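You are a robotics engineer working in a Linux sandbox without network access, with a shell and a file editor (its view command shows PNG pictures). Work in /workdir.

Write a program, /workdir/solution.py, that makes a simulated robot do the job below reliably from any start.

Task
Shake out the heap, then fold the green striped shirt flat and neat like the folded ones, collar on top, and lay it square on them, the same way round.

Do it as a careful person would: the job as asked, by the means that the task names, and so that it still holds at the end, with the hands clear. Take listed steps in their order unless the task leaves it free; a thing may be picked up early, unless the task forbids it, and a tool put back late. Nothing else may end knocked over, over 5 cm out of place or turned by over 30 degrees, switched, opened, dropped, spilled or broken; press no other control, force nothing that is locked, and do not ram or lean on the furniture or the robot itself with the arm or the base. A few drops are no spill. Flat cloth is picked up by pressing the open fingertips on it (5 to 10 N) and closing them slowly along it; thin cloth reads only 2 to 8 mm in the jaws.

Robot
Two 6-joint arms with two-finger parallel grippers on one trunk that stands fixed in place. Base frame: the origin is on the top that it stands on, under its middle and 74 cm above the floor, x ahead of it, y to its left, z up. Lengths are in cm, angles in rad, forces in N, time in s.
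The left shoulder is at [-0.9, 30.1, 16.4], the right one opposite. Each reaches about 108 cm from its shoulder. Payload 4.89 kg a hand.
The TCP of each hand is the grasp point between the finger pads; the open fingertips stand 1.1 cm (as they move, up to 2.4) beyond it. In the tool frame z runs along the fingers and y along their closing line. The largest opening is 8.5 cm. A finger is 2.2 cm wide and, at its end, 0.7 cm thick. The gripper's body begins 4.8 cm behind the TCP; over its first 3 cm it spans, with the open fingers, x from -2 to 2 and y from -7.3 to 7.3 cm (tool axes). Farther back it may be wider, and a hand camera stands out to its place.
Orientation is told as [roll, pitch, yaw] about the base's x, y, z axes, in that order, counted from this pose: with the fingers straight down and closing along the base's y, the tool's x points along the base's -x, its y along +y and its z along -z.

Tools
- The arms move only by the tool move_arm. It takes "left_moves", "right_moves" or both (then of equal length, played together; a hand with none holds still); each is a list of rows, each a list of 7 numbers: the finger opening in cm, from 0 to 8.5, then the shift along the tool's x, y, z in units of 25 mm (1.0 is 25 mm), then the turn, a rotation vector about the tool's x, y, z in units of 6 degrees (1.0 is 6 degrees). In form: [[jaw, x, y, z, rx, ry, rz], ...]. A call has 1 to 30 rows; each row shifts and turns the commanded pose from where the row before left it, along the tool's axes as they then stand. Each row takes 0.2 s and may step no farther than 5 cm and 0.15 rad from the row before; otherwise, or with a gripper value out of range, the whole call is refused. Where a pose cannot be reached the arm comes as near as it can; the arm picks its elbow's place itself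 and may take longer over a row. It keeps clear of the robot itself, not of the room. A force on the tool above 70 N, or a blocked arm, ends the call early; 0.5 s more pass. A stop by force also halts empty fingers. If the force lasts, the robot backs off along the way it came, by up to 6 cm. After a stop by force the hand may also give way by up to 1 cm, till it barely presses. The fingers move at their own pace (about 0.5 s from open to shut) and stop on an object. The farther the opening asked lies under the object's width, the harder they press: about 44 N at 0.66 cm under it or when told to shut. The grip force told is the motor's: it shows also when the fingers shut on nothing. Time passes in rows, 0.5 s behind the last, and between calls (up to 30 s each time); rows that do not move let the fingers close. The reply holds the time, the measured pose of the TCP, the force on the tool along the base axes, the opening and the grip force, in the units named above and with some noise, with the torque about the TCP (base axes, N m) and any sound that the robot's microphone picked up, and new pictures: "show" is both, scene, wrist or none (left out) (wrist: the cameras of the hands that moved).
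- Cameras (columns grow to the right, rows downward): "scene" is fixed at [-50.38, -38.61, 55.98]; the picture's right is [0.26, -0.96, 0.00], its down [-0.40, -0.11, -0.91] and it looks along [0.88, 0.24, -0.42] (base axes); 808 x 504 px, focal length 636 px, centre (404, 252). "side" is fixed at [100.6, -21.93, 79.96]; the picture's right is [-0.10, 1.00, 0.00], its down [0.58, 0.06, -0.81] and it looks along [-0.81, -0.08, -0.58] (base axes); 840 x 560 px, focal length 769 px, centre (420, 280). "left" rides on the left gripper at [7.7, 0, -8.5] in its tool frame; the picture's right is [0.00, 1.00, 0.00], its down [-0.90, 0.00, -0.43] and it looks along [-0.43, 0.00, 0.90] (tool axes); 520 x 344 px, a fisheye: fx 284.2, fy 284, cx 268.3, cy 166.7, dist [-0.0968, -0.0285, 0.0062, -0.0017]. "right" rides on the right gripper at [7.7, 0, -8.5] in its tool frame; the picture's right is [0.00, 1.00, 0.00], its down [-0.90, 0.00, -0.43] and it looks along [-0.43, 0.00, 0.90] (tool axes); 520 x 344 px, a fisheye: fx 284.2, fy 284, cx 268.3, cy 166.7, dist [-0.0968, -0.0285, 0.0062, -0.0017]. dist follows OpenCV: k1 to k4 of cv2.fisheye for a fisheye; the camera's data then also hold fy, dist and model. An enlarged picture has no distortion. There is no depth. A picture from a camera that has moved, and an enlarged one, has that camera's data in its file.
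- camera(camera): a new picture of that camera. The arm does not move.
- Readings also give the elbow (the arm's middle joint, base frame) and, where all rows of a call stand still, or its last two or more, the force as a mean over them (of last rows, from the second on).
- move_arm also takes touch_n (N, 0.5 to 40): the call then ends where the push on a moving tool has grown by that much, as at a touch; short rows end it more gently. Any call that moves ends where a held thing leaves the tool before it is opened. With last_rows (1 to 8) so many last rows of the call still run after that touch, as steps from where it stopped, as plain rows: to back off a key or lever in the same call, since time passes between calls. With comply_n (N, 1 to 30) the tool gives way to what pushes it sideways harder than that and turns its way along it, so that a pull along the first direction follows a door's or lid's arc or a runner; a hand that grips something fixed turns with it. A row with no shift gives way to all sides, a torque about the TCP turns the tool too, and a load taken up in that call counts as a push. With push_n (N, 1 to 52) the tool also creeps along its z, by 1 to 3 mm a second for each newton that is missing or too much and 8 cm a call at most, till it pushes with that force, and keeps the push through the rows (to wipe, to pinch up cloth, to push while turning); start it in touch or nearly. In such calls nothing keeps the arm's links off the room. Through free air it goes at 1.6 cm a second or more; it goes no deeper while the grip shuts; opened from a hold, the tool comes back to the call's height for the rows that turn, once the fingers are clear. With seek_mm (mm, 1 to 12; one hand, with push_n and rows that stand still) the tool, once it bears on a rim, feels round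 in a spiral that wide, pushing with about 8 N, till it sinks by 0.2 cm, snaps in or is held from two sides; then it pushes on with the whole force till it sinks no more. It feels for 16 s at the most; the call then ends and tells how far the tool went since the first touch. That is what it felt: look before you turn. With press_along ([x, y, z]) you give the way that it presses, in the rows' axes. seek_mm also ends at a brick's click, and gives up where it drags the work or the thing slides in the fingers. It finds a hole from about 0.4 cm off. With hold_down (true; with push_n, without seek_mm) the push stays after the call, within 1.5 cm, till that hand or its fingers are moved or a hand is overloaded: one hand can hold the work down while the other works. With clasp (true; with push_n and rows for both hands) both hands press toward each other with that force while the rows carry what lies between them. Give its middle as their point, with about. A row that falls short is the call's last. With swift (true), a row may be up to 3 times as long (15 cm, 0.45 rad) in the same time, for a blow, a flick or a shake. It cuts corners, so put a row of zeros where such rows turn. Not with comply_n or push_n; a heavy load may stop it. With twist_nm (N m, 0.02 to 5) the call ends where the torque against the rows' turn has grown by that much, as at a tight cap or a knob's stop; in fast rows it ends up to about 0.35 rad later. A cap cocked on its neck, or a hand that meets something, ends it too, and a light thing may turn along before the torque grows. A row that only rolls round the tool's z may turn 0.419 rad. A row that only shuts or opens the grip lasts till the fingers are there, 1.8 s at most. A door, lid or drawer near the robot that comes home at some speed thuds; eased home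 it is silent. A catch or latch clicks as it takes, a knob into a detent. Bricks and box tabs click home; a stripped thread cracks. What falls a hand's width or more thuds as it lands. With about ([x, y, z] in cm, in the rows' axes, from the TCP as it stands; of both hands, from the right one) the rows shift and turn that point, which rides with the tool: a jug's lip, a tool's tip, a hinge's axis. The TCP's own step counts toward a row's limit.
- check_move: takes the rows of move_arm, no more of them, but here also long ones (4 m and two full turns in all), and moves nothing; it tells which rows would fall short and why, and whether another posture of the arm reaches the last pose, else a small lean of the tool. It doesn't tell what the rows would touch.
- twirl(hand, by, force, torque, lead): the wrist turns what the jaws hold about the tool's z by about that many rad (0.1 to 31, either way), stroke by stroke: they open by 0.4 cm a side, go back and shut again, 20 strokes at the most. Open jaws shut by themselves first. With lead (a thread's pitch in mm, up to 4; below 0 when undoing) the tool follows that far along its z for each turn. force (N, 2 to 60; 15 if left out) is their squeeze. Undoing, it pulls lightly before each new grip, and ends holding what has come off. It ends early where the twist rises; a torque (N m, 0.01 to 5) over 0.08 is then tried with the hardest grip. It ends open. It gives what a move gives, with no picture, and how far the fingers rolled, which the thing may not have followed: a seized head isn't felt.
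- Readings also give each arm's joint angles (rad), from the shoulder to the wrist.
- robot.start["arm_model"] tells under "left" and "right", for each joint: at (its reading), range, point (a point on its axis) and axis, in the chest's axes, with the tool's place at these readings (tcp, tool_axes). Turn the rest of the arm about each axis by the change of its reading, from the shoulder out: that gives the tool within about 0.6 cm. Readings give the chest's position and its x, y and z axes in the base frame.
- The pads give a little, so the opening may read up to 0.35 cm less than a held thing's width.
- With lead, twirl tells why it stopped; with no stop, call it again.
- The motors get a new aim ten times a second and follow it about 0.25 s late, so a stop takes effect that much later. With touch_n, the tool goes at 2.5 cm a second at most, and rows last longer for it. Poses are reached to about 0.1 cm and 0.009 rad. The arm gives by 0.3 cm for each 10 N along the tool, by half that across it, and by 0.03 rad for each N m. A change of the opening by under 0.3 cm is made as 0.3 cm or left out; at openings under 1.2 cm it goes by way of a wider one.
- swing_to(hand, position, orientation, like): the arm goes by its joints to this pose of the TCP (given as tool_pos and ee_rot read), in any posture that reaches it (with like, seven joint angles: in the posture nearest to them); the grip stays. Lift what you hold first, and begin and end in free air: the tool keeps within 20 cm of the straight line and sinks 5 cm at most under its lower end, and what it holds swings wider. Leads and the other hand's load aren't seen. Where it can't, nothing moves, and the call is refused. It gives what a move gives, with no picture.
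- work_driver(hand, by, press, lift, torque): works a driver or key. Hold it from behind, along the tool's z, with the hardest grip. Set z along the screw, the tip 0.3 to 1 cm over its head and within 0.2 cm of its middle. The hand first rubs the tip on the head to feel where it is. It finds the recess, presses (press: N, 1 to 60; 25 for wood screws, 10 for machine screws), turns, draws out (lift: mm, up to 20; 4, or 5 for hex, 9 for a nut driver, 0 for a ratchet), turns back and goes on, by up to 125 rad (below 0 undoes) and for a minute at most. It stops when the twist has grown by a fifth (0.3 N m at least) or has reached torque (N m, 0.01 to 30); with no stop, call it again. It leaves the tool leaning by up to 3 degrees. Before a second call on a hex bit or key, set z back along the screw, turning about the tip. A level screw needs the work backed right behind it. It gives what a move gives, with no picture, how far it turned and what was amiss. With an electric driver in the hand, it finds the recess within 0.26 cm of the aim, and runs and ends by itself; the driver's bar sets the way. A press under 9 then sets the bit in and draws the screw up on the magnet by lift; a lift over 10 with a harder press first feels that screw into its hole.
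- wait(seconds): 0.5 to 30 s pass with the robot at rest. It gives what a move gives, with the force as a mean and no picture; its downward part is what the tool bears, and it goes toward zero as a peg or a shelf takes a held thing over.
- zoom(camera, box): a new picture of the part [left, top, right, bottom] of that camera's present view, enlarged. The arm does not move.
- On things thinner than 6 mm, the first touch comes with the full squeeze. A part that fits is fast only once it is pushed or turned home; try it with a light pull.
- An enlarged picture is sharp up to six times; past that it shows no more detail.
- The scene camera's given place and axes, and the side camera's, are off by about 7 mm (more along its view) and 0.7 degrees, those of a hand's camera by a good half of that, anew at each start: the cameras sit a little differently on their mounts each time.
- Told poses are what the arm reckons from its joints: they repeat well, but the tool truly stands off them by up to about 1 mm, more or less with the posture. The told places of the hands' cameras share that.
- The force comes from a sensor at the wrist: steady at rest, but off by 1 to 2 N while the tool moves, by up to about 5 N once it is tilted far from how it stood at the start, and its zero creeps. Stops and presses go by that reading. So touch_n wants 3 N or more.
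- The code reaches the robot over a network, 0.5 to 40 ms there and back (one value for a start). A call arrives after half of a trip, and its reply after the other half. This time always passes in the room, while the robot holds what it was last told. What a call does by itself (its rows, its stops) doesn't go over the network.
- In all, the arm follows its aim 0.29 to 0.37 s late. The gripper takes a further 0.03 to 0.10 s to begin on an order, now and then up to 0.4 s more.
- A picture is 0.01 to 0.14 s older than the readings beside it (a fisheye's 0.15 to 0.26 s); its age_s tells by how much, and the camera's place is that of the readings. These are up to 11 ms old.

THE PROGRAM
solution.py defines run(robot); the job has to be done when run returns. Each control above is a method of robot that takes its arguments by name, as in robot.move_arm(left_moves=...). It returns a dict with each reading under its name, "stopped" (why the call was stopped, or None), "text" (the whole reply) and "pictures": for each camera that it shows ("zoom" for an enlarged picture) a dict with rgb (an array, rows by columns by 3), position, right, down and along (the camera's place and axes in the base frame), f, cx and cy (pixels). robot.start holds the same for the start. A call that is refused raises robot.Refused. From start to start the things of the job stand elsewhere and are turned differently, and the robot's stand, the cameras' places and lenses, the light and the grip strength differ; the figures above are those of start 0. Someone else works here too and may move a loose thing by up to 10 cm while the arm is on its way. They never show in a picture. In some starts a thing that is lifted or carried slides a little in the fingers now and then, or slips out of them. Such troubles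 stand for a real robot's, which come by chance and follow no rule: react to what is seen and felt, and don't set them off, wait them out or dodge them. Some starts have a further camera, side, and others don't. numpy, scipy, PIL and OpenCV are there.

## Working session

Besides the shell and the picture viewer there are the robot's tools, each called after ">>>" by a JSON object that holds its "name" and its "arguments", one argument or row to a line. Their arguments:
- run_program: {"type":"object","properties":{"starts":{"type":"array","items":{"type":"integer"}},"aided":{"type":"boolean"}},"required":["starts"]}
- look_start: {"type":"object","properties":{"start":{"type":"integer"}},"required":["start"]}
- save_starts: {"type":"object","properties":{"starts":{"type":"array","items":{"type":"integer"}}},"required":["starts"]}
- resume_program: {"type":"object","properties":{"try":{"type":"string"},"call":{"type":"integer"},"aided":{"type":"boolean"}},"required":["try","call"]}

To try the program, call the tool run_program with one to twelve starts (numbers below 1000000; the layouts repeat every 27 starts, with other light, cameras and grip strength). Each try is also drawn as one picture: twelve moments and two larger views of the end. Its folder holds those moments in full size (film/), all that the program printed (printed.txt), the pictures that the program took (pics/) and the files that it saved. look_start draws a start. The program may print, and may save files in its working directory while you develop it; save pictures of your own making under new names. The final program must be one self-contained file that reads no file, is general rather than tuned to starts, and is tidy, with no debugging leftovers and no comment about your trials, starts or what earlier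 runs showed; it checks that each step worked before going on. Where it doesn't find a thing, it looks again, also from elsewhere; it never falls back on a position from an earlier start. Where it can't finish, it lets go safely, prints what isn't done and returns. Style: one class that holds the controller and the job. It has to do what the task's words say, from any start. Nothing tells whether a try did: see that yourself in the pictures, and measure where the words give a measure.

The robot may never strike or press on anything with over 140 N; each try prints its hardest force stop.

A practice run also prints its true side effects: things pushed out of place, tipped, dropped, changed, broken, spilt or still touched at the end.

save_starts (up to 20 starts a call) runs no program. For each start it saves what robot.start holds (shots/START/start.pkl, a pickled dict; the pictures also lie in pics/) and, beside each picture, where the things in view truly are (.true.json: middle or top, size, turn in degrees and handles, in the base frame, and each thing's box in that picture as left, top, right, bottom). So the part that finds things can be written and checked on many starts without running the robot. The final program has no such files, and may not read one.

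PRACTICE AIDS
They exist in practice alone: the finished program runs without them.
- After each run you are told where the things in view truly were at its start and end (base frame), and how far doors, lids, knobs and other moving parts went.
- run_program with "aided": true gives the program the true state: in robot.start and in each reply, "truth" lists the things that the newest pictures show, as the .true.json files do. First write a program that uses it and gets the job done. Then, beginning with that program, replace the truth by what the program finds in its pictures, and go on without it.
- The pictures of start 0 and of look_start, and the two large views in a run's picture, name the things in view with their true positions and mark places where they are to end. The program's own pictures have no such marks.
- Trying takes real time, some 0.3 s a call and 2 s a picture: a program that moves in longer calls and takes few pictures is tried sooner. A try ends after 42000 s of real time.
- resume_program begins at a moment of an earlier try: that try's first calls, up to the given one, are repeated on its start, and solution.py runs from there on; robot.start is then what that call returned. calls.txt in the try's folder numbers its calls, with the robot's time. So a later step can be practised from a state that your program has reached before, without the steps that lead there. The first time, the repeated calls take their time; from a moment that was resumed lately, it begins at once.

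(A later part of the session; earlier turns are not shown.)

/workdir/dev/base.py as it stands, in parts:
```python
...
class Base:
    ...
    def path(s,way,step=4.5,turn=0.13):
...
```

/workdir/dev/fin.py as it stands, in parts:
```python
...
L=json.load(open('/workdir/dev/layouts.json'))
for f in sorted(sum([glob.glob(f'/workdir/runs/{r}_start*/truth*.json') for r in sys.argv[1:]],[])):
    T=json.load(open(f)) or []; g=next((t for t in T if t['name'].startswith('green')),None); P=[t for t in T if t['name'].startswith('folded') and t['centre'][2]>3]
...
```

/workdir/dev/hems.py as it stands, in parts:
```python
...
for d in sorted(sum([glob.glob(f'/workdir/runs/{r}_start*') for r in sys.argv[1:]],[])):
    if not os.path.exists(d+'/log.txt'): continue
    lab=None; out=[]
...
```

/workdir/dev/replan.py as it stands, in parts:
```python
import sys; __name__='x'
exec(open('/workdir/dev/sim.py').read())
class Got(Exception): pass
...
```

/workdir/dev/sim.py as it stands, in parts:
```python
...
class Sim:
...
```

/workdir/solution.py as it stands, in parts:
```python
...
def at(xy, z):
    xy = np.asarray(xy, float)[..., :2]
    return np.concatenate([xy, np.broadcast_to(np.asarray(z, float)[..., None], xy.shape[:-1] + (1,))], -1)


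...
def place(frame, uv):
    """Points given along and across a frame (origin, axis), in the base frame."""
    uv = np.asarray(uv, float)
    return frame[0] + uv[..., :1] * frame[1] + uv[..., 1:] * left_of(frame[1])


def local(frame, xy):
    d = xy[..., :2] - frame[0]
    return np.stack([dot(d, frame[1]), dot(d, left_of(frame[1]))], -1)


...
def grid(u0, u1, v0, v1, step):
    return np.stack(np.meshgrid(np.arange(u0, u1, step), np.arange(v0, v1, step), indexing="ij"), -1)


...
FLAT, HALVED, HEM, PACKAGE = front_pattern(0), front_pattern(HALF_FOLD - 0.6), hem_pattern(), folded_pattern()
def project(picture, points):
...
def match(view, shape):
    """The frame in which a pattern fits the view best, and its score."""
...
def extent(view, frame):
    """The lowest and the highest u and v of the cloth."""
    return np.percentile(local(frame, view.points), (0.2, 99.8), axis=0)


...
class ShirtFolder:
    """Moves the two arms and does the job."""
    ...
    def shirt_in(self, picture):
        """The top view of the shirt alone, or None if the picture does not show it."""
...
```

View /tmp/a.jpg

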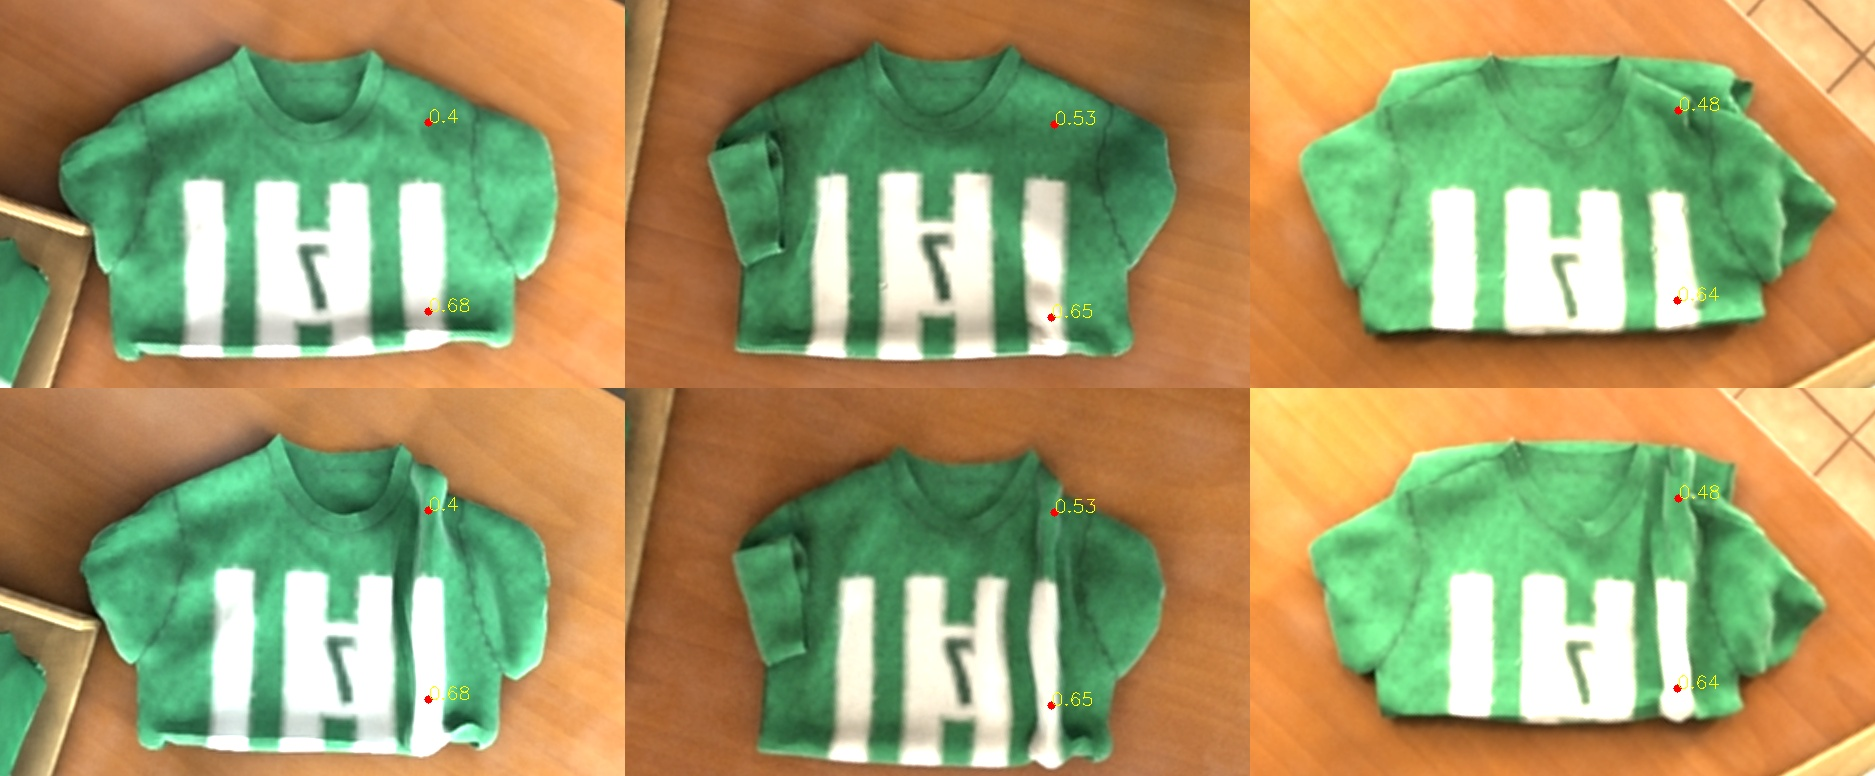

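```bash
cd /workdir; cat > dev/halves.py <<'E'
import sys; runs=sys.argv[1:]; __name__='x'
exec(open('/workdir/dev/sim.py').read())
import glob,re
np.set_printoptions(suppress=True,precision=1)
ims=[]
for d in sorted(sum([glob.glob(f'/workdir/runs/{r}_start*') for r in runs],[])):
    if not os.path.exists(d+'/log.txt'): continue
    fs=sorted(glob.glob(d+'/[0-9][0-9]_halve.pkl')); S=open(d+'/log.txt').read().split('[halve cost')[1:]
    for f,seg in zip(fs,S):
        L=seg.split('\n'); p=pickle.load(open(f,'rb')); s=ShirtFolder(Sim(0)); s.table,s.pile=p['table'],p['pile']; v=s.shirt_in(p['fish']); fr,sc=match(v,HALVED)
        def get(tag):
            x=next(l for l in L if l.startswith(tag)); G=np.array([m.split() for m in re.findall(r'[lr]:\[([^]]*)\]',x)],float)
            return G,np.array(eval(x.split('own ')[1].split(' neck')[0]))[:2],np.array(eval(x.split('neck ')[1].split(' open')[0]))
        try: G,H,N=get('[hang'); _,E,_=get('[look')
        except Exception as e: continue
        u0=local(fr,G.mean(0))[0]
        print(os.path.basename(d),f'{sc:.2f}',extent(v,fr)[:,0],'hem',local(fr,E)[:,0],'| hang hem du',local(fr,H)[:,0]-u0,'z',H[:,2],'neck du %.1f z %.1f'%(local(fr,N)[0]-u0,N[2]),L[0].split('] t=')[0][4:],*re.findall(r'w=\S+',next(l for l in L if l.startswith('[shut'))))
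        uv=grid(17,48,-25,25,.16)[::-1]; x,y=project(p,at(place(fr,uv),.7)); im=cv2.remap(p['rgb'],x.astype('f'),y.astype('f'),2); cv2.putText(im,os.path.basename(d),(2,12),0,.45,(255,255,0)); ims.append(im)
ims+=[0*ims[0]]*(-len(ims)%5); cv2.imwrite('/tmp/a.jpg',np.vstack([np.hstack(ims[i:i+5]) for i in range(0,len(ims),5)])[...,::-1])
E
python dev/halves.py 018 019 022; for r in 018_start10 019_start2; do grep -A1 "^HALVE =" runs/$r/solution.py | tail -1; done
```

```text
018_start10 0.93 [20.5 43.8] hem [39.5 38.2] | hang hem du [-0.5 -1. ] z [7.6 7.4] neck du 3.7 z 5.3  right sw0 [0 0]/[  0 -15] left sw0 [0 0]/[  0 -15] w=0.35 w=0.35
018_start12 0.92 [19.9 43.4] hem [37.6 37.6] | hang hem du [-1.9 -1.7] z [7.8 8.7] neck du 2.5 z 4.6  right sw0 [0 0]/[  0 -15] left sw0 [0 0]/[  0 -15] w=0.36 w=0.36
018_start14 0.95 [20.4 43.5] hem [39.3 37.2] | hang hem du [-4.6 -4.3] z [8.  8.1] neck du -1.0 z 5.8  right sw0 [0 0]/[  0 -15] left sw0 [0 0]/[  0 -15] w=0.36 w=0.4
018_start16 0.91 [19.5 43.7] hem [36.6 36.2] | hang hem du [-2.5 -1.6] z [8.8 8.9] neck du 2.0 z 4.0  right sw0 [0 0]/[  0 -15] left sw0 [0 0]/[  0 -15] w=0.35 w=0.35
019_start18 0.92 [20.8 43.5] hem [38.9 39.2] | hang hem du [-3.2 -3.5] z [6.9 8. ] neck du 1.7 z 5.6  right sw0 [0 0]/[  0 -15] left sw0 [0 0]/[  0 -15] w=0.45 w=0.36
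019_start19 0.91 [20.5 43.4] hem [40.6 38.2] | hang hem du [-3.1 -3.1] z [8.  7.8] neck du 1.7 z 5.5  right sw0 [0 0]/[  0 -15] left sw0 [0 0]/[  0 -15] w=0.35 w=0.35
019_start2 0.94 [19.7 43.4] hem [33.4 32.8] | hang hem du [-2.7 -3.5] z [8.4 9.6] neck du 4.7 z 5.6  left sw0 [0 0]/[  0 -15] right sw0 [0 0]/[  0 -15] w=0.32 w=0.32
019_start5 0.93 [21.4 43.3] hem [40.7 41.1] | hang hem du [-0.6  0.8] z [6.1 6.6] neck du 4.1 z 6.2  left sw0 [15  0]/[ 15 -14] right sw0 [15  0]/[ 15 -14] w=0.31 w=0.31
022_start38 0.88 [19.4 43.5] hem [30.2 33.1] | hang hem du [-4.6 -0.5] z [9.4 9.3] neck du 2.9 z 5.0  right sw20 [-14   5]/[ -5 -14] left sw0 [0 0]/[  0 -15] w=0.35 w=0.33
022_start47 0.93 [20.8 43.4] hem [42.  39.5] | hang hem du [-2.1 -4.6] z [6.6 8.2] neck du 0.9 z 5.6  right sw0 [-15   0]/[-15 -14] left sw0 [0 0]/[  0 -15] w=0.4 w=0.4
022_start51 0.90 [21.8 43.3] hem [40.3 38.6] | hang hem du [-3.4 -5.3] z [6.7 6.8] neck du 1.4 z 7.3  right sw0 [0 0]/[ 0 30] left sw0 [0 0]/[ 15 -14] w=0.24 w=0.35
022_start54 0.92 [21.4 43.3] hem [40.3 42.6] | hang hem du [-2.  -2.4] z [6.7 6.5] neck du 2.2 z 6.9  right sw0 [0 0]/[  0 -15] left sw0 [0 0]/[  0 -15] w=0.48 w=0.48
                        path=[(25, 27), (25, 22), (19, 17), (9.5, 10), (4.5, 6), (1.5, 3), (0, 1.5)], tilt=0.4, firm=1.5,
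                        path=[(25, 27), (25, 22), (19, 17), (9.5, 10), (4.5, 6), (1.5, 3), (0, 1.5)], gather=0, tilt=0.4,
```

View /tmp/a.jpg

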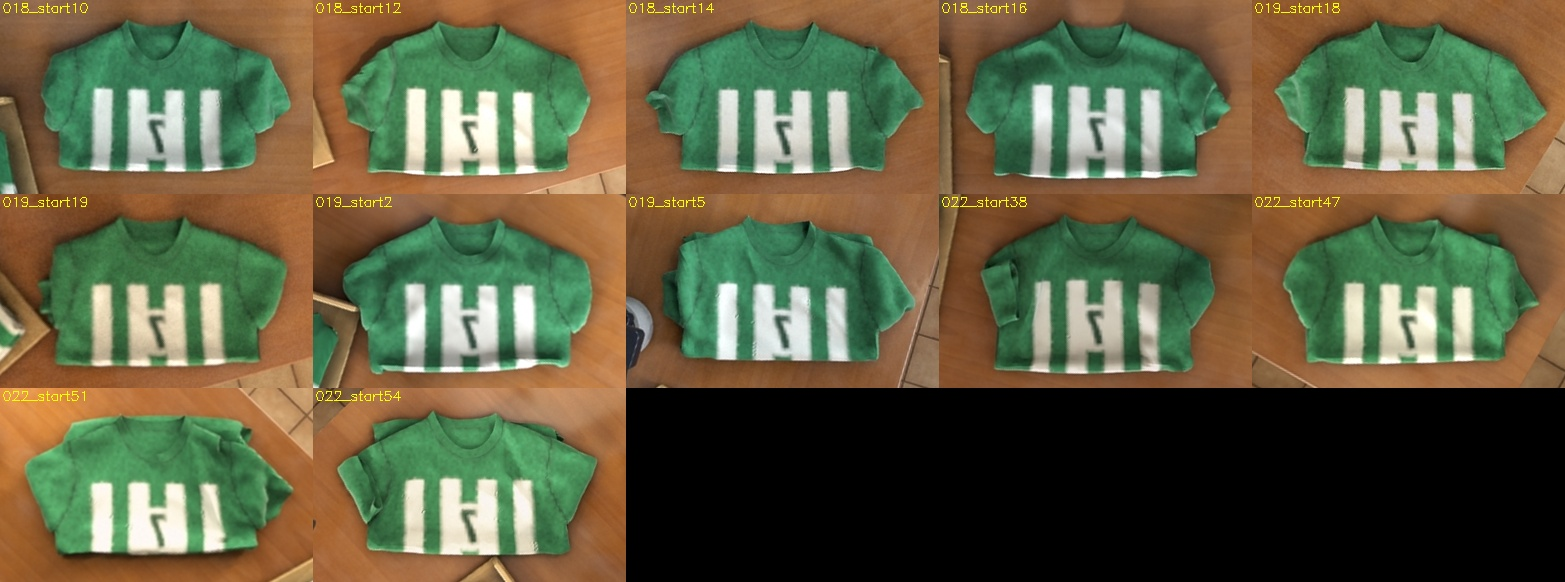

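```bash
cd /workdir; wc -l src/*.py; ls dev; cat src/c_tracks.py
```

```text
  183 src/a_geometry.py
  199 src/b_vision.py
  113 src/c_tracks.py
  641 src/d_job.py
 1136 total
__pycache__
base.py
batch3.py
build.sh
costs.sh
ctl.py
ctl_old.py
ed.py
ends.py
fin.py
flare.py
geo.py
halves.py
hangs.py
hems.py
hfold.py
kin.py
layouts.json
log.py
log_tail.py
m1.jpg
m2.jpg
mock.py
mockall.sh
mont.py
motion.py
moves.py
offs.py
replan.py
scores.py
show.py
sim.py
stages.py
sweep.py
v0.py
v10.py
v4.py
v5.py
v6.py
v7.py
v8.py
v9.py
why.py
why2.py


# The ways to handle the shirt. jaw, push: the pinch. thin: the least that the shut jaws should read. closing: their
# direction against the line between the hands. swivels: other directions that will do. length: what hangs below the
# hands. path: how far short of their ends and how high the hands are as they lay it down. gather: the share by which they
# come together at the end. tilt: how far the wrists lean ahead. firm: how much that matters. stiff: the cost of twisting
# the held cloth. speed: cm a row.
DRAG = SimpleNamespace(jaw=6.5, push=6, thin=0.1, closing=np.pi / 2, swivels=np.radians([0, 45, -45, 90]), length=0,
                       tilt=0, firm=1.5, stiff=1, speed=2.5, outline=mirrored((-12, 12), (12, 12)))
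SHAKE = SimpleNamespace(jaw=3.5, push=6, thin=0.1, closing=np.pi / 2, swivels=np.radians([0, 45, -45, 90]), length=29,
                        path=[(29, 45), (29, 34), (29, 30), (10, 11), (2, 4.5), (0, 2.5)], gather=0.22, tilt=0.26,
                        firm=0.3, stiff=0, speed=4.6, span=39, inset=2.0, outline=mirrored((12, 21), (-15, 17)))
SPREAD = SimpleNamespace(jaw=3.0, push=6, thin=0.1, closing=0.0, swivels=np.radians([0, 30, -30]), length=41,
                         path=[(46, 50), (46, 42), (16.5, 12.5), (1.5, 3), (0, 1.5)], gather=0, tilt=0.2,
                         firm=1.5, stiff=0, speed=4.3, side=13.2, inset=1.0, outline=mirrored((-22, 17), (12, 25), (22, 10)))
HALVE = SimpleNamespace(jaw=3.5, push=6, thin=0.1, closing=np.pi / 2, swivels=np.radians([0, 20, -20]), length=21,
                        path=[(25, 27), (25, 22), (19, 17), (9.5, 10), (4.5, 6), (1.5, 3), (0, 1.5)], gather=0, tilt=0.4,
                        firm=1.5, stiff=1, speed=3.6, side=12.0, inset=1.3, outline=mirrored((-12, 17), (3, 23), (12, 10)))
DRAPE = SimpleNamespace(jaw=5.5, push=8, thin=0.53, closing=np.pi / 2, swivels=np.radians([0, 20, -20]), length=27,
                        path=[(4.5, 33), (4.5, 29), (10, 23.5), (17, 17), (9, 9.5), (1.5, 3), (0, 1.5)], gather=0, tilt=0.4,
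                        firm=1.5, stiff=1, speed=2.5, grips=np.array([[-8.2, 9.2], [6.4, 9.2]]), inset=2.2, outline=mirrored((-12, 10), (12, 10)))

# The tilts (lean, roll) that a hand may take along a track, and the cost of what cannot be done.
TILTS = np.radians([(a, b) for a in range(-60, 61, 15) for b in range(-60, 61, 15) if np.hypot(a, b) < 62])
CAN_PINCH = (TILTS[:, 1] == 0) & (np.abs(TILTS[:, 0]) < 0.6)
PINCH_COST = 16 * TILTS[:, 0] ** 4
TILT_CHANGE = ((TILTS[:, None] - TILTS) ** 2).sum(-1)
AWKWARD, BARRED = 3.5, 1e3
ELBOW_ROOM, ELBOW_SWING, OVERHANG = 17.0, 25.0, 10.0
MAST = vec(-5, 0)
ROUNDS = 24


def crowding(gap):
    return 0.05 * np.clip(3 - gap, 0, 3) ** 2 + (gap < 0) * (BARRED - 30 * gap)


def hand_track(style, grips, floor, keys, turns, onward, hang=0):
    """Fingertip points of the hands: above the grips, on them, through the keys and away."""
    points, angles, hang_key = [at(grips, floor + 10), at(grips, floor)], [0.0, 0.0], 1
    ahead = np.sin(style.tilt) * onward
    for i, (key, turn) in enumerate(zip([*keys, keys[-1] + 8 * UP], [*turns, turns[-1]])):
        n = int(np.linalg.norm(key - points[-1], axis=-1).max() / 14) + 2
        points += list(np.linspace(points[-1], key, n)[1:])
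        angles += list(np.linspace(angles[-1], turn, n)[1:])
        if i == hang:
            hang_key = len(points) - 1
    points = np.array(points)
    wrist, weight = np.zeros((len(points), 2)), np.full(len(points), 0.25)
    wrist[-4:], weight[1], weight[-2] = ahead, 2.5, style.firm
    azimuth = bearing(grips[-1] - grips[0]) + style.closing + np.array(angles)
    return SimpleNamespace(style=style, points=points, azimuth=azimuth, wrist=wrist, weight=weight, hang=hang_key)


def pinch_track(style, grips):
    return hand_track(style, grips, 0.3, [at(grips, 6.0)], [0.0], np.zeros(2))


def lay_track(style, grips, floor, ends, onward, base=0.0, slack=0.0, bulge=0.0):
    """Lift the cloth, take it round the mast and lay it out behind the hands as they sink onward to the ends."""
    back, top = style.path[0][0], base + style.path[0][1]
    start = ends - back * onward
    here, there = grips.mean(0) - MAST, start.mean(0) - MAST
    turn = wrap(bearing(ends[-1] - ends[0]) - bearing(grips[-1] - grips[0]))
    first = bearing(grips[-1] - grips[0])
    if abs(turn) > 2.4 and np.sin(first + turn / 2) * (np.sin(first) + np.sin(first + turn)) < 0:
        turn -= 2 * np.pi * np.sign(turn)
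    f = np.linspace(0, 1, int(max(np.linalg.norm(there - here) / 12, abs(turn) / 0.45)) + 2)[:, None]
    radius = (1 - f) * np.linalg.norm(here) + f * np.linalg.norm(there) + bulge * np.sin(np.pi * f)
    middle = MAST + radius * heading((1 - f) * bearing(here) + f * bearing(there))[:, 0]
    span = (1 - f) * np.linalg.norm(grips[-1] - grips[0]) + f * (np.linalg.norm(ends[-1] - ends[0]) - slack)
    half = span / 2 * heading(first + f * turn)[:, 0]
    keys = [at(grips, floor + 5), *at(np.stack([middle - half, middle + half], 1), top)]
    turns, hang = [0.0, *(f[:, 0] * turn)], len(keys) - 1
    sinking = style.path[0 if slack else 1:]
    inward = style.gather * (ends.mean(0) - ends)
    keys += [at(ends - b * onward + np.interp(z, (2.5, 14), (1, 0)) * inward, base + z) for b, z in sinking]
    return hand_track(style, grips, floor, keys, turns + [turn] * len(sinking), onward, hang)


def effort(*pairs):
    """A rough cost of reaching pairs of points in turn, each hand keeping to its own end of the pairs."""
    costs = []
    for order in (1, -1):
        cost = 0
        for pair in pairs:
            pair = pair[..., ::order, :]
            r = np.linalg.norm(pair - [(BASE * MIRROR[hand])[:2] for hand in HANDS], axis=-1)
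            cost = cost + (excess(27 - r) ** 2 / 64 + excess(r - 76) ** 2 / 80 + excess(8 - pair[..., 0]) / 12).sum(-1)
            cost = cost + 4 * excess(0.3 - unit(pair[..., 0, :] - pair[..., 1, :])[..., 1]) ** 2
        costs.append(cost)
    return np.minimum(*costs)


def cheapest(choices, other=None):
    """The cheapest run of tilts through a hand's choices, clear of the other arm's links if they are given."""
    cost = choices.cost
    if other is not None:
        cost, open_ = cost.copy(), np.nonzero(cost < BARRED)
        cost[open_] += 0.5 * crowding(mutual_gap(choices.links[open_], other[open_[1]]))
    total, came_from = cost[:, 0], []
    for n in range(1, cost.shape[1]):
        onward = total[:, None] + choices.step[:, n - 1]
        came_from.append(onward.argmin(-1))
        total = onward.min(-1) + cost[:, n]
    layer, last = np.unravel_index(total.argmin(), total.shape)
    tilts = [last]
    for before in came_from[::-1]:
        tilts.insert(0, before[layer, tilts[0]])
    n = np.arange(len(tilts))
    own = choices.cost[layer, n, tilts].sum() + choices.step[layer, n[:-1], tilts[1:], tilts[:-1]].sum()
    return SimpleNamespace(cost=own, total=total.min(), layer=choices.layers[layer],
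                           **{name: getattr(choices, name)[layer, n, tilts] for name in ("p", "R", "q", "links")})
```

```bash
cd /workdir; sed -n 1,330p src/d_job.py
```

```text
class ShirtFolder:
    """Moves the two arms and does the job."""

    def __init__(self, robot):
        self.robot, self.state = robot, dict(robot.start)
        self.jaw = {hand: min(8.5, self.state[f"{hand}_width"]) for hand in HANDS}
        self.table = self.pile = self.outline = None
        self.random = np.random.default_rng(0)
        self.shaken, self.last = False, None
        self.misses = self.vain_shakes = self.knocks = 0

    # Readings and motion

    def pose(self, hand):
        turn = Rotation.from_euler("xyz", self.state[f"{hand}_ee_rot"]).as_matrix()
        return np.array(self.state[f"{hand}_tool_pos"], float), turn @ TOOL_DOWN

    def joints(self, hand):
        return np.delete(np.array(self.state[f"{hand}_joint angles"], float), 2)

    def holds(self, hand, least=0.1):
        return self.jaw[hand] == 0 and self.state[f"{hand}_width"] > least

    def send(self, rows, **options):
        self.state.update(self.robot.move_arm(**{f"{hand}_moves": r for hand, r in rows.items()}, **options))
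        self.jaw.update({hand: r[-1][0] for hand, r in rows.items()})
        stopped = self.state["stopped"]
        if stopped and "touch_n" not in options and "left the tool" not in stopped:
            self.knocks += 1
            raise RuntimeError(f"an arm has met something ({stopped})")

    def follow(self, ways, step=4.6, turn=0.138, jaws=None, **options):
        """Play the poses (positions, axes) of the hands together; False if they did not get to the last."""
        jaws = {**self.jaw, **(jaws or {})}
        count = len(next(iter(ways.values()))[0])
        path = {hand: [self.pose(hand)] for hand in ways}
        for i, pace in enumerate(np.broadcast_to(step, count)):
            moves = {hand: (*path[hand][-1], p[i] - path[hand][-1][0],
                            Rotation.from_matrix(path[hand][-1][1].T @ R[i]).as_rotvec())
                     for hand, (p, R) in ways.items()}
            n = int(max(max(np.linalg.norm(d) / pace, np.linalg.norm(w) / turn) for _, _, d, w in moves.values())) + 1
            for hand, (p, R, d, w) in moves.items():
                path[hand] += [(p + f * d, R @ Rotation.from_rotvec(f * w).as_matrix()) for f in np.arange(1, n + 1) / n]
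        scale = 3 if options.get("swift") else 1
        for first in range(1, len(next(iter(path.values()))), 30):
            goals = {hand: poses[first:first + 30] for hand, poses in path.items()}
            self.send({hand: self.rows(hand, poses, jaws[hand], scale) for hand, poses in goals.items()}, **options)
            if self.state["stopped"] or any(np.linalg.norm(self.pose(h)[0] - g[-1][0]) > 2.5 for h, g in goals.items()):
                return False
        return True

    def rows(self, hand, poses, jaw, scale):
        (p, R), rows = self.pose(hand), []
        for goal, axes in poses:
            d, w = R.T @ (goal - p), Rotation.from_matrix(R.T @ axes).as_rotvec()
            d *= min(1, 4.98 * scale / (np.linalg.norm(d) + 1e-9))
            w *= min(1, 0.1495 * scale / (np.linalg.norm(w) + 1e-9))
            rows.append([float(jaw), *(d / 2.5).tolist(), *(w / np.radians(6)).tolist()])
            p, R = p + R @ d, R @ Rotation.from_rotvec(w).as_matrix()
        return rows

    def travel(self, goal, jaws=None):
        """Take the empty hands through free air to these joint angles."""
        for _ in range(3):
            corners = self.route(goal)
            q = np.vstack([np.linspace(a, b, 120) for a, b in zip(corners, corners[1:])])
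            poses = {hand: forward(hand, q[:, k])[:2] for k, hand in enumerate(HANDS)}
            rows = np.max([np.maximum(np.linalg.norm(np.diff(p, axis=0), axis=1) / 4.3,
                                      Rotation.from_matrix(R[:-1].transpose(0, 2, 1) @ R[1:]).magnitude() / 0.128)
                           for p, R in poses.values()], 0).cumsum()
            i = [*np.searchsorted(rows, np.linspace(0, rows[-1], int(rows[-1]) + 2)[1:-1]), -1, -1]
            if self.follow({hand: (p[i], R[i]) for hand, (p, R) in poses.items()}, 4.95, 0.149, jaws):
                return
        raise RuntimeError("an arm is held up")

    # Planning

    def ground(self, xy, margin=3.0):
        if self.pile is None:
            return np.zeros(xy.shape[:-1])
        return (PILE_TOP + 0.5) * (outside(self.pile, BOARD, xy) < margin)

    def clearance(self, xy):
        """How far places on the table are from its edges, from the pile and from the robot's feet."""
        feet = [np.linalg.norm(xy - (BASE * m)[:2], axis=-1) - 8 for m in MIRROR.values()]
        return np.min([-outside(*self.table, xy), outside(self.pile, BOARD, xy), np.linalg.norm(xy, axis=-1) - 7, *feet], 0)

    def room(self, hand, q):
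        """How clear an arm is of itself, the table, the pile and the room around the table, and its links."""
        links = forward(hand, q)[2]
        ends, radii = links[..., 3:10, :, :], RADII[3:10, None]
        gaps = [ends[..., 2] - self.ground(ends) - vec(7, 4.5, 4, 4, 4, 2.3, 1.5)[:, None]]
        if self.table:
            frame, half = self.table
            to_wall = half[1] - local(frame, ends)[..., 1] - radii
            # Things hang on the wall higher up. An arm that is mounted close to it has its elbow's swing free.
            wanted = np.interp(ends[..., 2], (30, 45), (2, OVERHANG))
            wanted[..., 0, :] = wanted[..., 1, 0] = min(OVERHANG, half[1] - local(frame, BASE * MIRROR[hand])[1] - ELBOW_SWING)
            gaps += [to_wall - wanted, ELBOW_ROOM - outside(frame, half, ends) - radii]
        return np.min([self_gap(links), np.min(gaps, (0, -1, -2)), 40 * (q[..., 1] + 0.5)], 0), links

    def parks(self, hand):
        """Postures in which an idle arm can wait, and their links."""
        now = self.joints(hand)
        q = np.array([now] + [[a, b, c, b + c, 1.57, now[5] / 2] for a in (-1.7, -1.3, -0.9, -0.5, 0, 0.5)
                              for b, c in ((0, 1.35), (0.35, 0.9))])
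        gap, links = self.room(hand, q)
        usable = (gap > 0) & (links[:, -1, 1, 2] > 14)
        return q[usable], links[usable]

    def route(self, goal):
        """Corners of a free way for both arms in joint space, found by growing a tree from either end."""
        ends = np.array([[self.joints(hand) for hand in HANDS], [goal.get(hand, self.joints(hand)) for hand in HANDS]])
        floors = [min(13, forward(hand, ends[:, k])[2][:, 8:, :, 2].min() - 1.5) for k, hand in enumerate(HANDS)]

        def gap(q):
            gaps, links = zip(*(self.room(hand, q[:, k]) for k, hand in enumerate(HANDS)))
            heights = [arm[:, 8:, :, 2].min((-1, -2)) - floor for arm, floor in zip(links, floors)]
            ranges = [inverse(hand, *forward(hand, q[:, k])[:2])[1] + 1 for k, hand in enumerate(HANDS)]
            return np.min([*gaps, *heights, *ranges, mutual_gap(*links)], 0)

        def advance(a, b):
            """How far the arms get on the straight way from a to b, and whether that is all the way."""
            q = np.linspace(a, b, int(np.abs((b - a) * (1, 1, 1, 0.6, 0.6, 0.3)).max() / 0.06) + 2)
            blocked = gap(q) < least
            return (q[max(0, blocked.argmax() - 2)], False) if blocked.any() else (b, True)

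        def grow(tree, q):
            branch = min(tree, key=lambda branch: np.square(branch[-1] - q).sum())
            end, arrived = advance(branch[-1], q)
            tree.append(branch + [end])
            return arrived

        least = min(1.0, gap(ends).min() - 0.3)
        trees, q = [[[end]] for end in ends], ends[1]
        for n in range(1200):
            grow(trees[n % 2], q)
            if grow(trees[1 - n % 2], trees[n % 2][-1][-1]):
                way, corners = trees[0][-1] + trees[1][-1][::-1], [0]
                while corners[-1] < len(way) - 1:
                    later = range(len(way) - 1, corners[-1] + 1, -1)
                    corners.append(next((i for i in later if advance(way[corners[-1]], way[i])[1]), corners[-1] + 1))
                return [way[i] for i in corners]
            q = ends[0] + self.random.random((2, 1)) * (ends[1] - ends[0]) - (0, 0.1, 0.2, 0.3, 0, 0)
            q += self.random.normal(0, min(0.8, 0.15 + 0.01 * n), (2, 6)) * (1, 0.6, 0.6, 0.6, 0.5, 0.3)
            q = np.where(self.random.random((2, 1)) < 0.25, ends[1 - n % 2], np.clip(q, JOINT_LOW, JOINT_HIGH))
        raise RuntimeError("there is no free way for the arms")

    def choices(self, hand, track, k, layers):
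        """Every tilt of a hand at every key of a track, for each layer (swivel, flip), with its cost."""
        R = tool_axes(track.azimuth[:, None] + layers[:, :1, None], TILTS[:, 0], TILTS[:, 1], layers[:, 1:, None])
        p = track.points[:, k, None] - tip_reach(0) * R[..., 2]
        q, gap = inverse(hand, p, R)
        gap[:, :2, ~CAN_PINCH] = -9
        live = (gap > 0).any(2).all(1)
        if not live.any():
            return None
        layers, R, p, q, gap = layers[live], R[live], p[live], q[live], gap[live]
        reached, links = gap > 0, np.zeros(gap.shape + (len(RADII), 2, 3), np.float32)
        room, links[reached] = self.room(hand, q[reached])
        gap[reached] = np.minimum(gap[reached], room)
        cost = crowding(gap) + track.weight[:, None] * ((R[..., :2, 2] + track.wrist[:, None]) ** 2).sum(-1)
        cost[:, 0] += PINCH_COST + 2.5 * np.abs(layers[:, :1]) + 0.03 * np.abs(q[:, 0, :, 5] - self.joints(hand)[5])
        jump = np.abs(q[:, 1:, :, None, ::5] - q[:, :-1, None, :, ::5]).max(-1)
        step = 0.5 * TILT_CHANGE + BARRED * ((jump > 1.2) | (TILT_CHANGE > 0.35))
        step[:, 0] += BARRED * (TILT_CHANGE > 0)
        step += track.style.stiff * np.abs(TILTS[:, None, 0] - TILTS[:, 0])
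        return SimpleNamespace(layers=layers, p=p, R=R, q=q, links=links, cost=cost, step=step)

    def plan_with(self, track, layers):
        """The poses along a track for the hands in this order (each with its layers), or None."""
        choices, ways, park = [], [], {}
        for k, hand in enumerate(layers):
            choices.append(self.choices(hand, track, k, layers[hand]))
            ways.append(choices[-1] and cheapest(choices[-1]))
            if not ways[-1] or ways[-1].cost > BARRED / 2:
                return None
        if len(ways) == 1:
            idle = next(hand for hand in HANDS if hand not in layers)
            q, links = self.parks(idle)
            j = mutual_gap(ways[0].links, links[:, None]).min(1).argmax()
            park[idle], other = q[j], np.broadcast_to(links[j], ways[0].links.shape)
        else:
            for k in (0, 1, 0, 1) if mutual_gap(ways[0].links, ways[1].links).min() < 3 else ():
                ways[k] = cheapest(choices[k], ways[1 - k].links)
                if k and ways[k].total < BARRED / 2:
                    break
            other = ways[1].links
        cost = sum(way.cost for way in ways) + crowding(mutual_gap(ways[0].links, other)).sum()
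        if cost > BARRED / 2:
            return None
        gaps, links = zip(*map(self.halfway, layers, ways))
        worst = min(np.min(gaps), mutual_gap(links[0], other[1:] if park else links[1]).min())
        if worst < -1.5:
            return None
        cost += 4 * excess(-worst) + self.snagging(track, (ways[0].links, other))
        return SimpleNamespace(cost=cost, track=track, park=park, ways=dict(zip(layers, ways)))

    def halfway(self, hand, way):
        """The arm's room and links midway between the keys."""
        u, _, v = np.linalg.svd(way.R[1:] + way.R[:-1])
        q, gap = inverse(hand, (way.p[1:] + way.p[:-1]) / 2, u @ v)
        room, links = self.room(hand, q)
        return np.minimum(gap + 1, room), links

    def snagging(self, track, arms):
        """The cost of hanging cloth that brushes the robot or is held beyond the table."""
        top = np.concatenate([track.points, track.points.mean(1, keepdims=True)], 1)[2:-2]
        cloth = np.stack([top - UP, at(top, np.clip(top[..., 2] - track.style.length - 2, 0, None))], -2)
        gaps = [capsule_gap(cloth, np.full(top.shape[1], 3.0), arm[2:-2, :5], RADII[:5]) for arm in arms]
        gaps.append(capsule_gap(cloth, np.full(top.shape[1], 3.0), POST, POST_RADII))
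        return 0.08 * excess(-np.min(gaps, 0)).sum() + 0.02 * excess(outside(*self.table, top)).sum()

    def plan(self, track):
        """The best plan for a track with either hand at either end, or None."""
        plans = []
        for swivels in filter(len, (track.style.swivels[:1], track.style.swivels[1:])):
            swivels = {track.style.swivels[0], *swivels}
            layers = np.array([(swivel, flip) for swivel in swivels for flip in (1, -1)])
            for hands in itertools.permutations(HANDS, track.points.shape[1]):
                plans.append(self.plan_with(track, dict.fromkeys(hands, layers)))
            if any(plan and plan.cost < 6 for plan in plans):
                break
        return min(filter(None, plans), key=lambda plan: plan.cost, default=None)

    def places(self, footprint):
        """Frames all over the table, and how badly a footprint (u, v, clearance, weight), mirrored in v, fits there."""
        xy = grid(-10, 80, -70, 71, 3.0).reshape(-1, 2)
        xy, axes = xy[self.clearance(xy) > 5], heading(np.radians(np.arange(0, 360, 15)))
        frames = np.repeat(xy, len(axes), 0)[:, None], np.tile(axes, (len(xy), 1))[:, None]
        footprint = np.vstack([footprint, np.multiply(footprint, (1, -1, 1, 1))])
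        return frames, excess(footprint[:, 2] - self.clearance(place(frames, footprint[:, :2]))) @ footprint[:, 3]

    def best_place(self, frames, misfit, guess, tracks, tries=150):
        """The plan for the last of the tracks that a frame gives, at the frame where all of them go best."""
        guess, found = misfit + guess, []
        for _ in range(tries):
            i = guess.argmin()
            if len(found) == 6 or found and guess[i] > min(cost for cost, _ in found):
                break
            frame = frames[0][i, 0], frames[1][i, 0]
            alike = (np.linalg.norm(frames[0][:, 0] - frame[0], axis=1) < 7) & (frames[1][:, 0] @ frame[1] > 0.95)
            guess[alike] += 4
            guess[i] = np.inf
            wanted = tracks(frame)
            plans = list(itertools.takewhile(bool, map(self.plan, wanted)))
            if len(plans) == len(wanted):
                plans[-1].frame = frame
                found.append((misfit[i] + 0.5 * sum(plan.cost for plan in plans), plans[-1]))
        return min(found, key=lambda f: f[0], default=(0, None))[1]

    # Seeing

    def look(self, points, z=0.0):
        """A picture from above in which neither arm nor fingers hide these points."""
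        middle, best = (points.min(0) + points.max(0)) / 2, (np.inf,)
        offsets = np.vstack([np.zeros(2), 14 * heading(np.arange(6) * np.pi / 3)])
        eyes = np.repeat([at(middle + offset, height) for offset in offsets for height in (58, 48)], 12, 0)
        aim = Rotation.from_rotvec(np.cross(-UP, unit(at(middle, z) - eyes))).as_matrix()
        R = aim @ tool_axes(np.arange(len(eyes)) * np.pi / 6, 0.26)
        sight = np.stack(np.broadcast_arrays(eyes[:, None], at(points, z)), -2)
        x, y, depth = np.einsum("npi,nij->jnp", unit(sight[..., 1, :] - sight[..., 0, :]), R)
        pitch = np.arctan2(-x, depth)
        unseen = excess(-0.1 - pitch) + excess(pitch - np.where(np.abs(y) < 0.22, 0.9, 0.6))
        for hand, idle in (HANDS, HANDS[::-1]):
            q, gap = inverse(hand, eyes - R @ CAMERA, R)
            room, links = self.room(hand, q)
            parks, parked = self.parks(idle)
            own = np.minimum(capsule_gap(sight[:, :, None], np.zeros(1), links[:, None, :6], RADII[:6]),
                             capsule_gap(sight[:, :, None], np.zeros(1), POST, POST_RADII))
            other = capsule_gap(sight[:, None, :, None], np.zeros(1), parked[:, None], RADII)
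            cost = (BARRED * (np.minimum(gap, room) < 1) + 12 * unseen.sum(1) + 0.4 * np.clip(2 - own, 0, 6).sum(1)
                    + 0.1 * np.linalg.norm(eyes[:, :2] - middle, axis=1) + 0.25 * np.abs(q - self.joints(hand)).max(1))
            cost = (cost[:, None] + BARRED * (mutual_gap(links[:, None], parked) < 2)
                    + 0.4 * np.clip(4 - other, 0, 8).sum(2) + 0.2 * np.abs(parks - self.joints(idle)).max(1))
            i, j = np.unravel_index(cost.argmin(), cost.shape)
            if cost[i, j] < best[0]:
                best = cost[i, j], hand, {hand: q[i], idle: parks[j]}
        if best[0] >= BARRED:
            return self.look(points + 0.2 * (MIDDLE - middle), z)
        self.travel(best[2], dict.fromkeys(HANDS, 8.5))
        return self.picture(best[1])

    def picture(self, hand):
        return self.robot.camera(camera=hand)["pictures"][hand]

    def lookouts(self):
        """Places spread over the table, from which to look for a thing that is missing."""
        frame, half = self.table
        return sorted(place(frame, half * [(0, 0), (0.5, 0.5), (0.5, -0.5), (-0.5, 0.5), (-0.5, -0.5)]),
                      key=lambda xy: np.linalg.norm(xy - MIDDLE))

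    def survey(self):
        """Find the table, the pile and roughly the heap."""
        self.travel({hand: inverse(hand, SURVEY * MIRROR[hand], tool_axes(np.pi / 2, 0.44))[0] for hand in HANDS})
        pictures = [self.picture(hand) for hand in HANDS]
        views = [top_view(picture, MIDDLE, 90, 0, 1.0) for picture in pictures]
        self.table = wall_on_left(views, *fit_table(views))
        frame, score = max((match(top_view(p, vec(25, 0), 55, PILE_TOP, 0.5), PACKAGE) for p in pictures),
                           key=lambda found: found[1])
        self.pile = frame
        if score < 0.75:
            self.find_pile()
        heaps = [view.points.mean(0) for view in map(self.shirt_in, pictures) if view]
        self.outline = ring(np.mean(heaps, 0) if heaps else MIDDLE, 15)

    def find_pile(self, shirt=None):
        """Measure the pile from above, leaving out the frame of a shirt that lies near it."""
        for spot in [self.pile[0], *self.lookouts()]:
            for _ in range(2):
                view = top_view(self.look(ring(spot, 15), PILE_TOP), spot, 36, PILE_TOP)
                if shirt:
                    keep_only(view, view.mask & (outside(shirt, vec(12, 20), seen_at(view, 1.0)) > 0))
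                frame, score = match(view, PACKAGE)
                if score > 0.72 and np.linalg.norm(frame[0] - spot) < 6:
                    self.pile = frame
                    return
                if score < 0.55:
                    break
                spot = frame[0]
        raise RuntimeError("the pile is not to be found")

    def shirt_in(self, picture):
        """The top view of the shirt alone, or None if the picture does not show it."""
        centre = MIDDLE
        for half, cell in ((70, 0.5), (36, CELL)):
            view = top_view(picture, centre, half, 0.5, cell)
            pile = np.minimum(*(outside(self.pile, FOLDED, xy) for xy in (view.xy, seen_at(view, PILE_TOP))))
```

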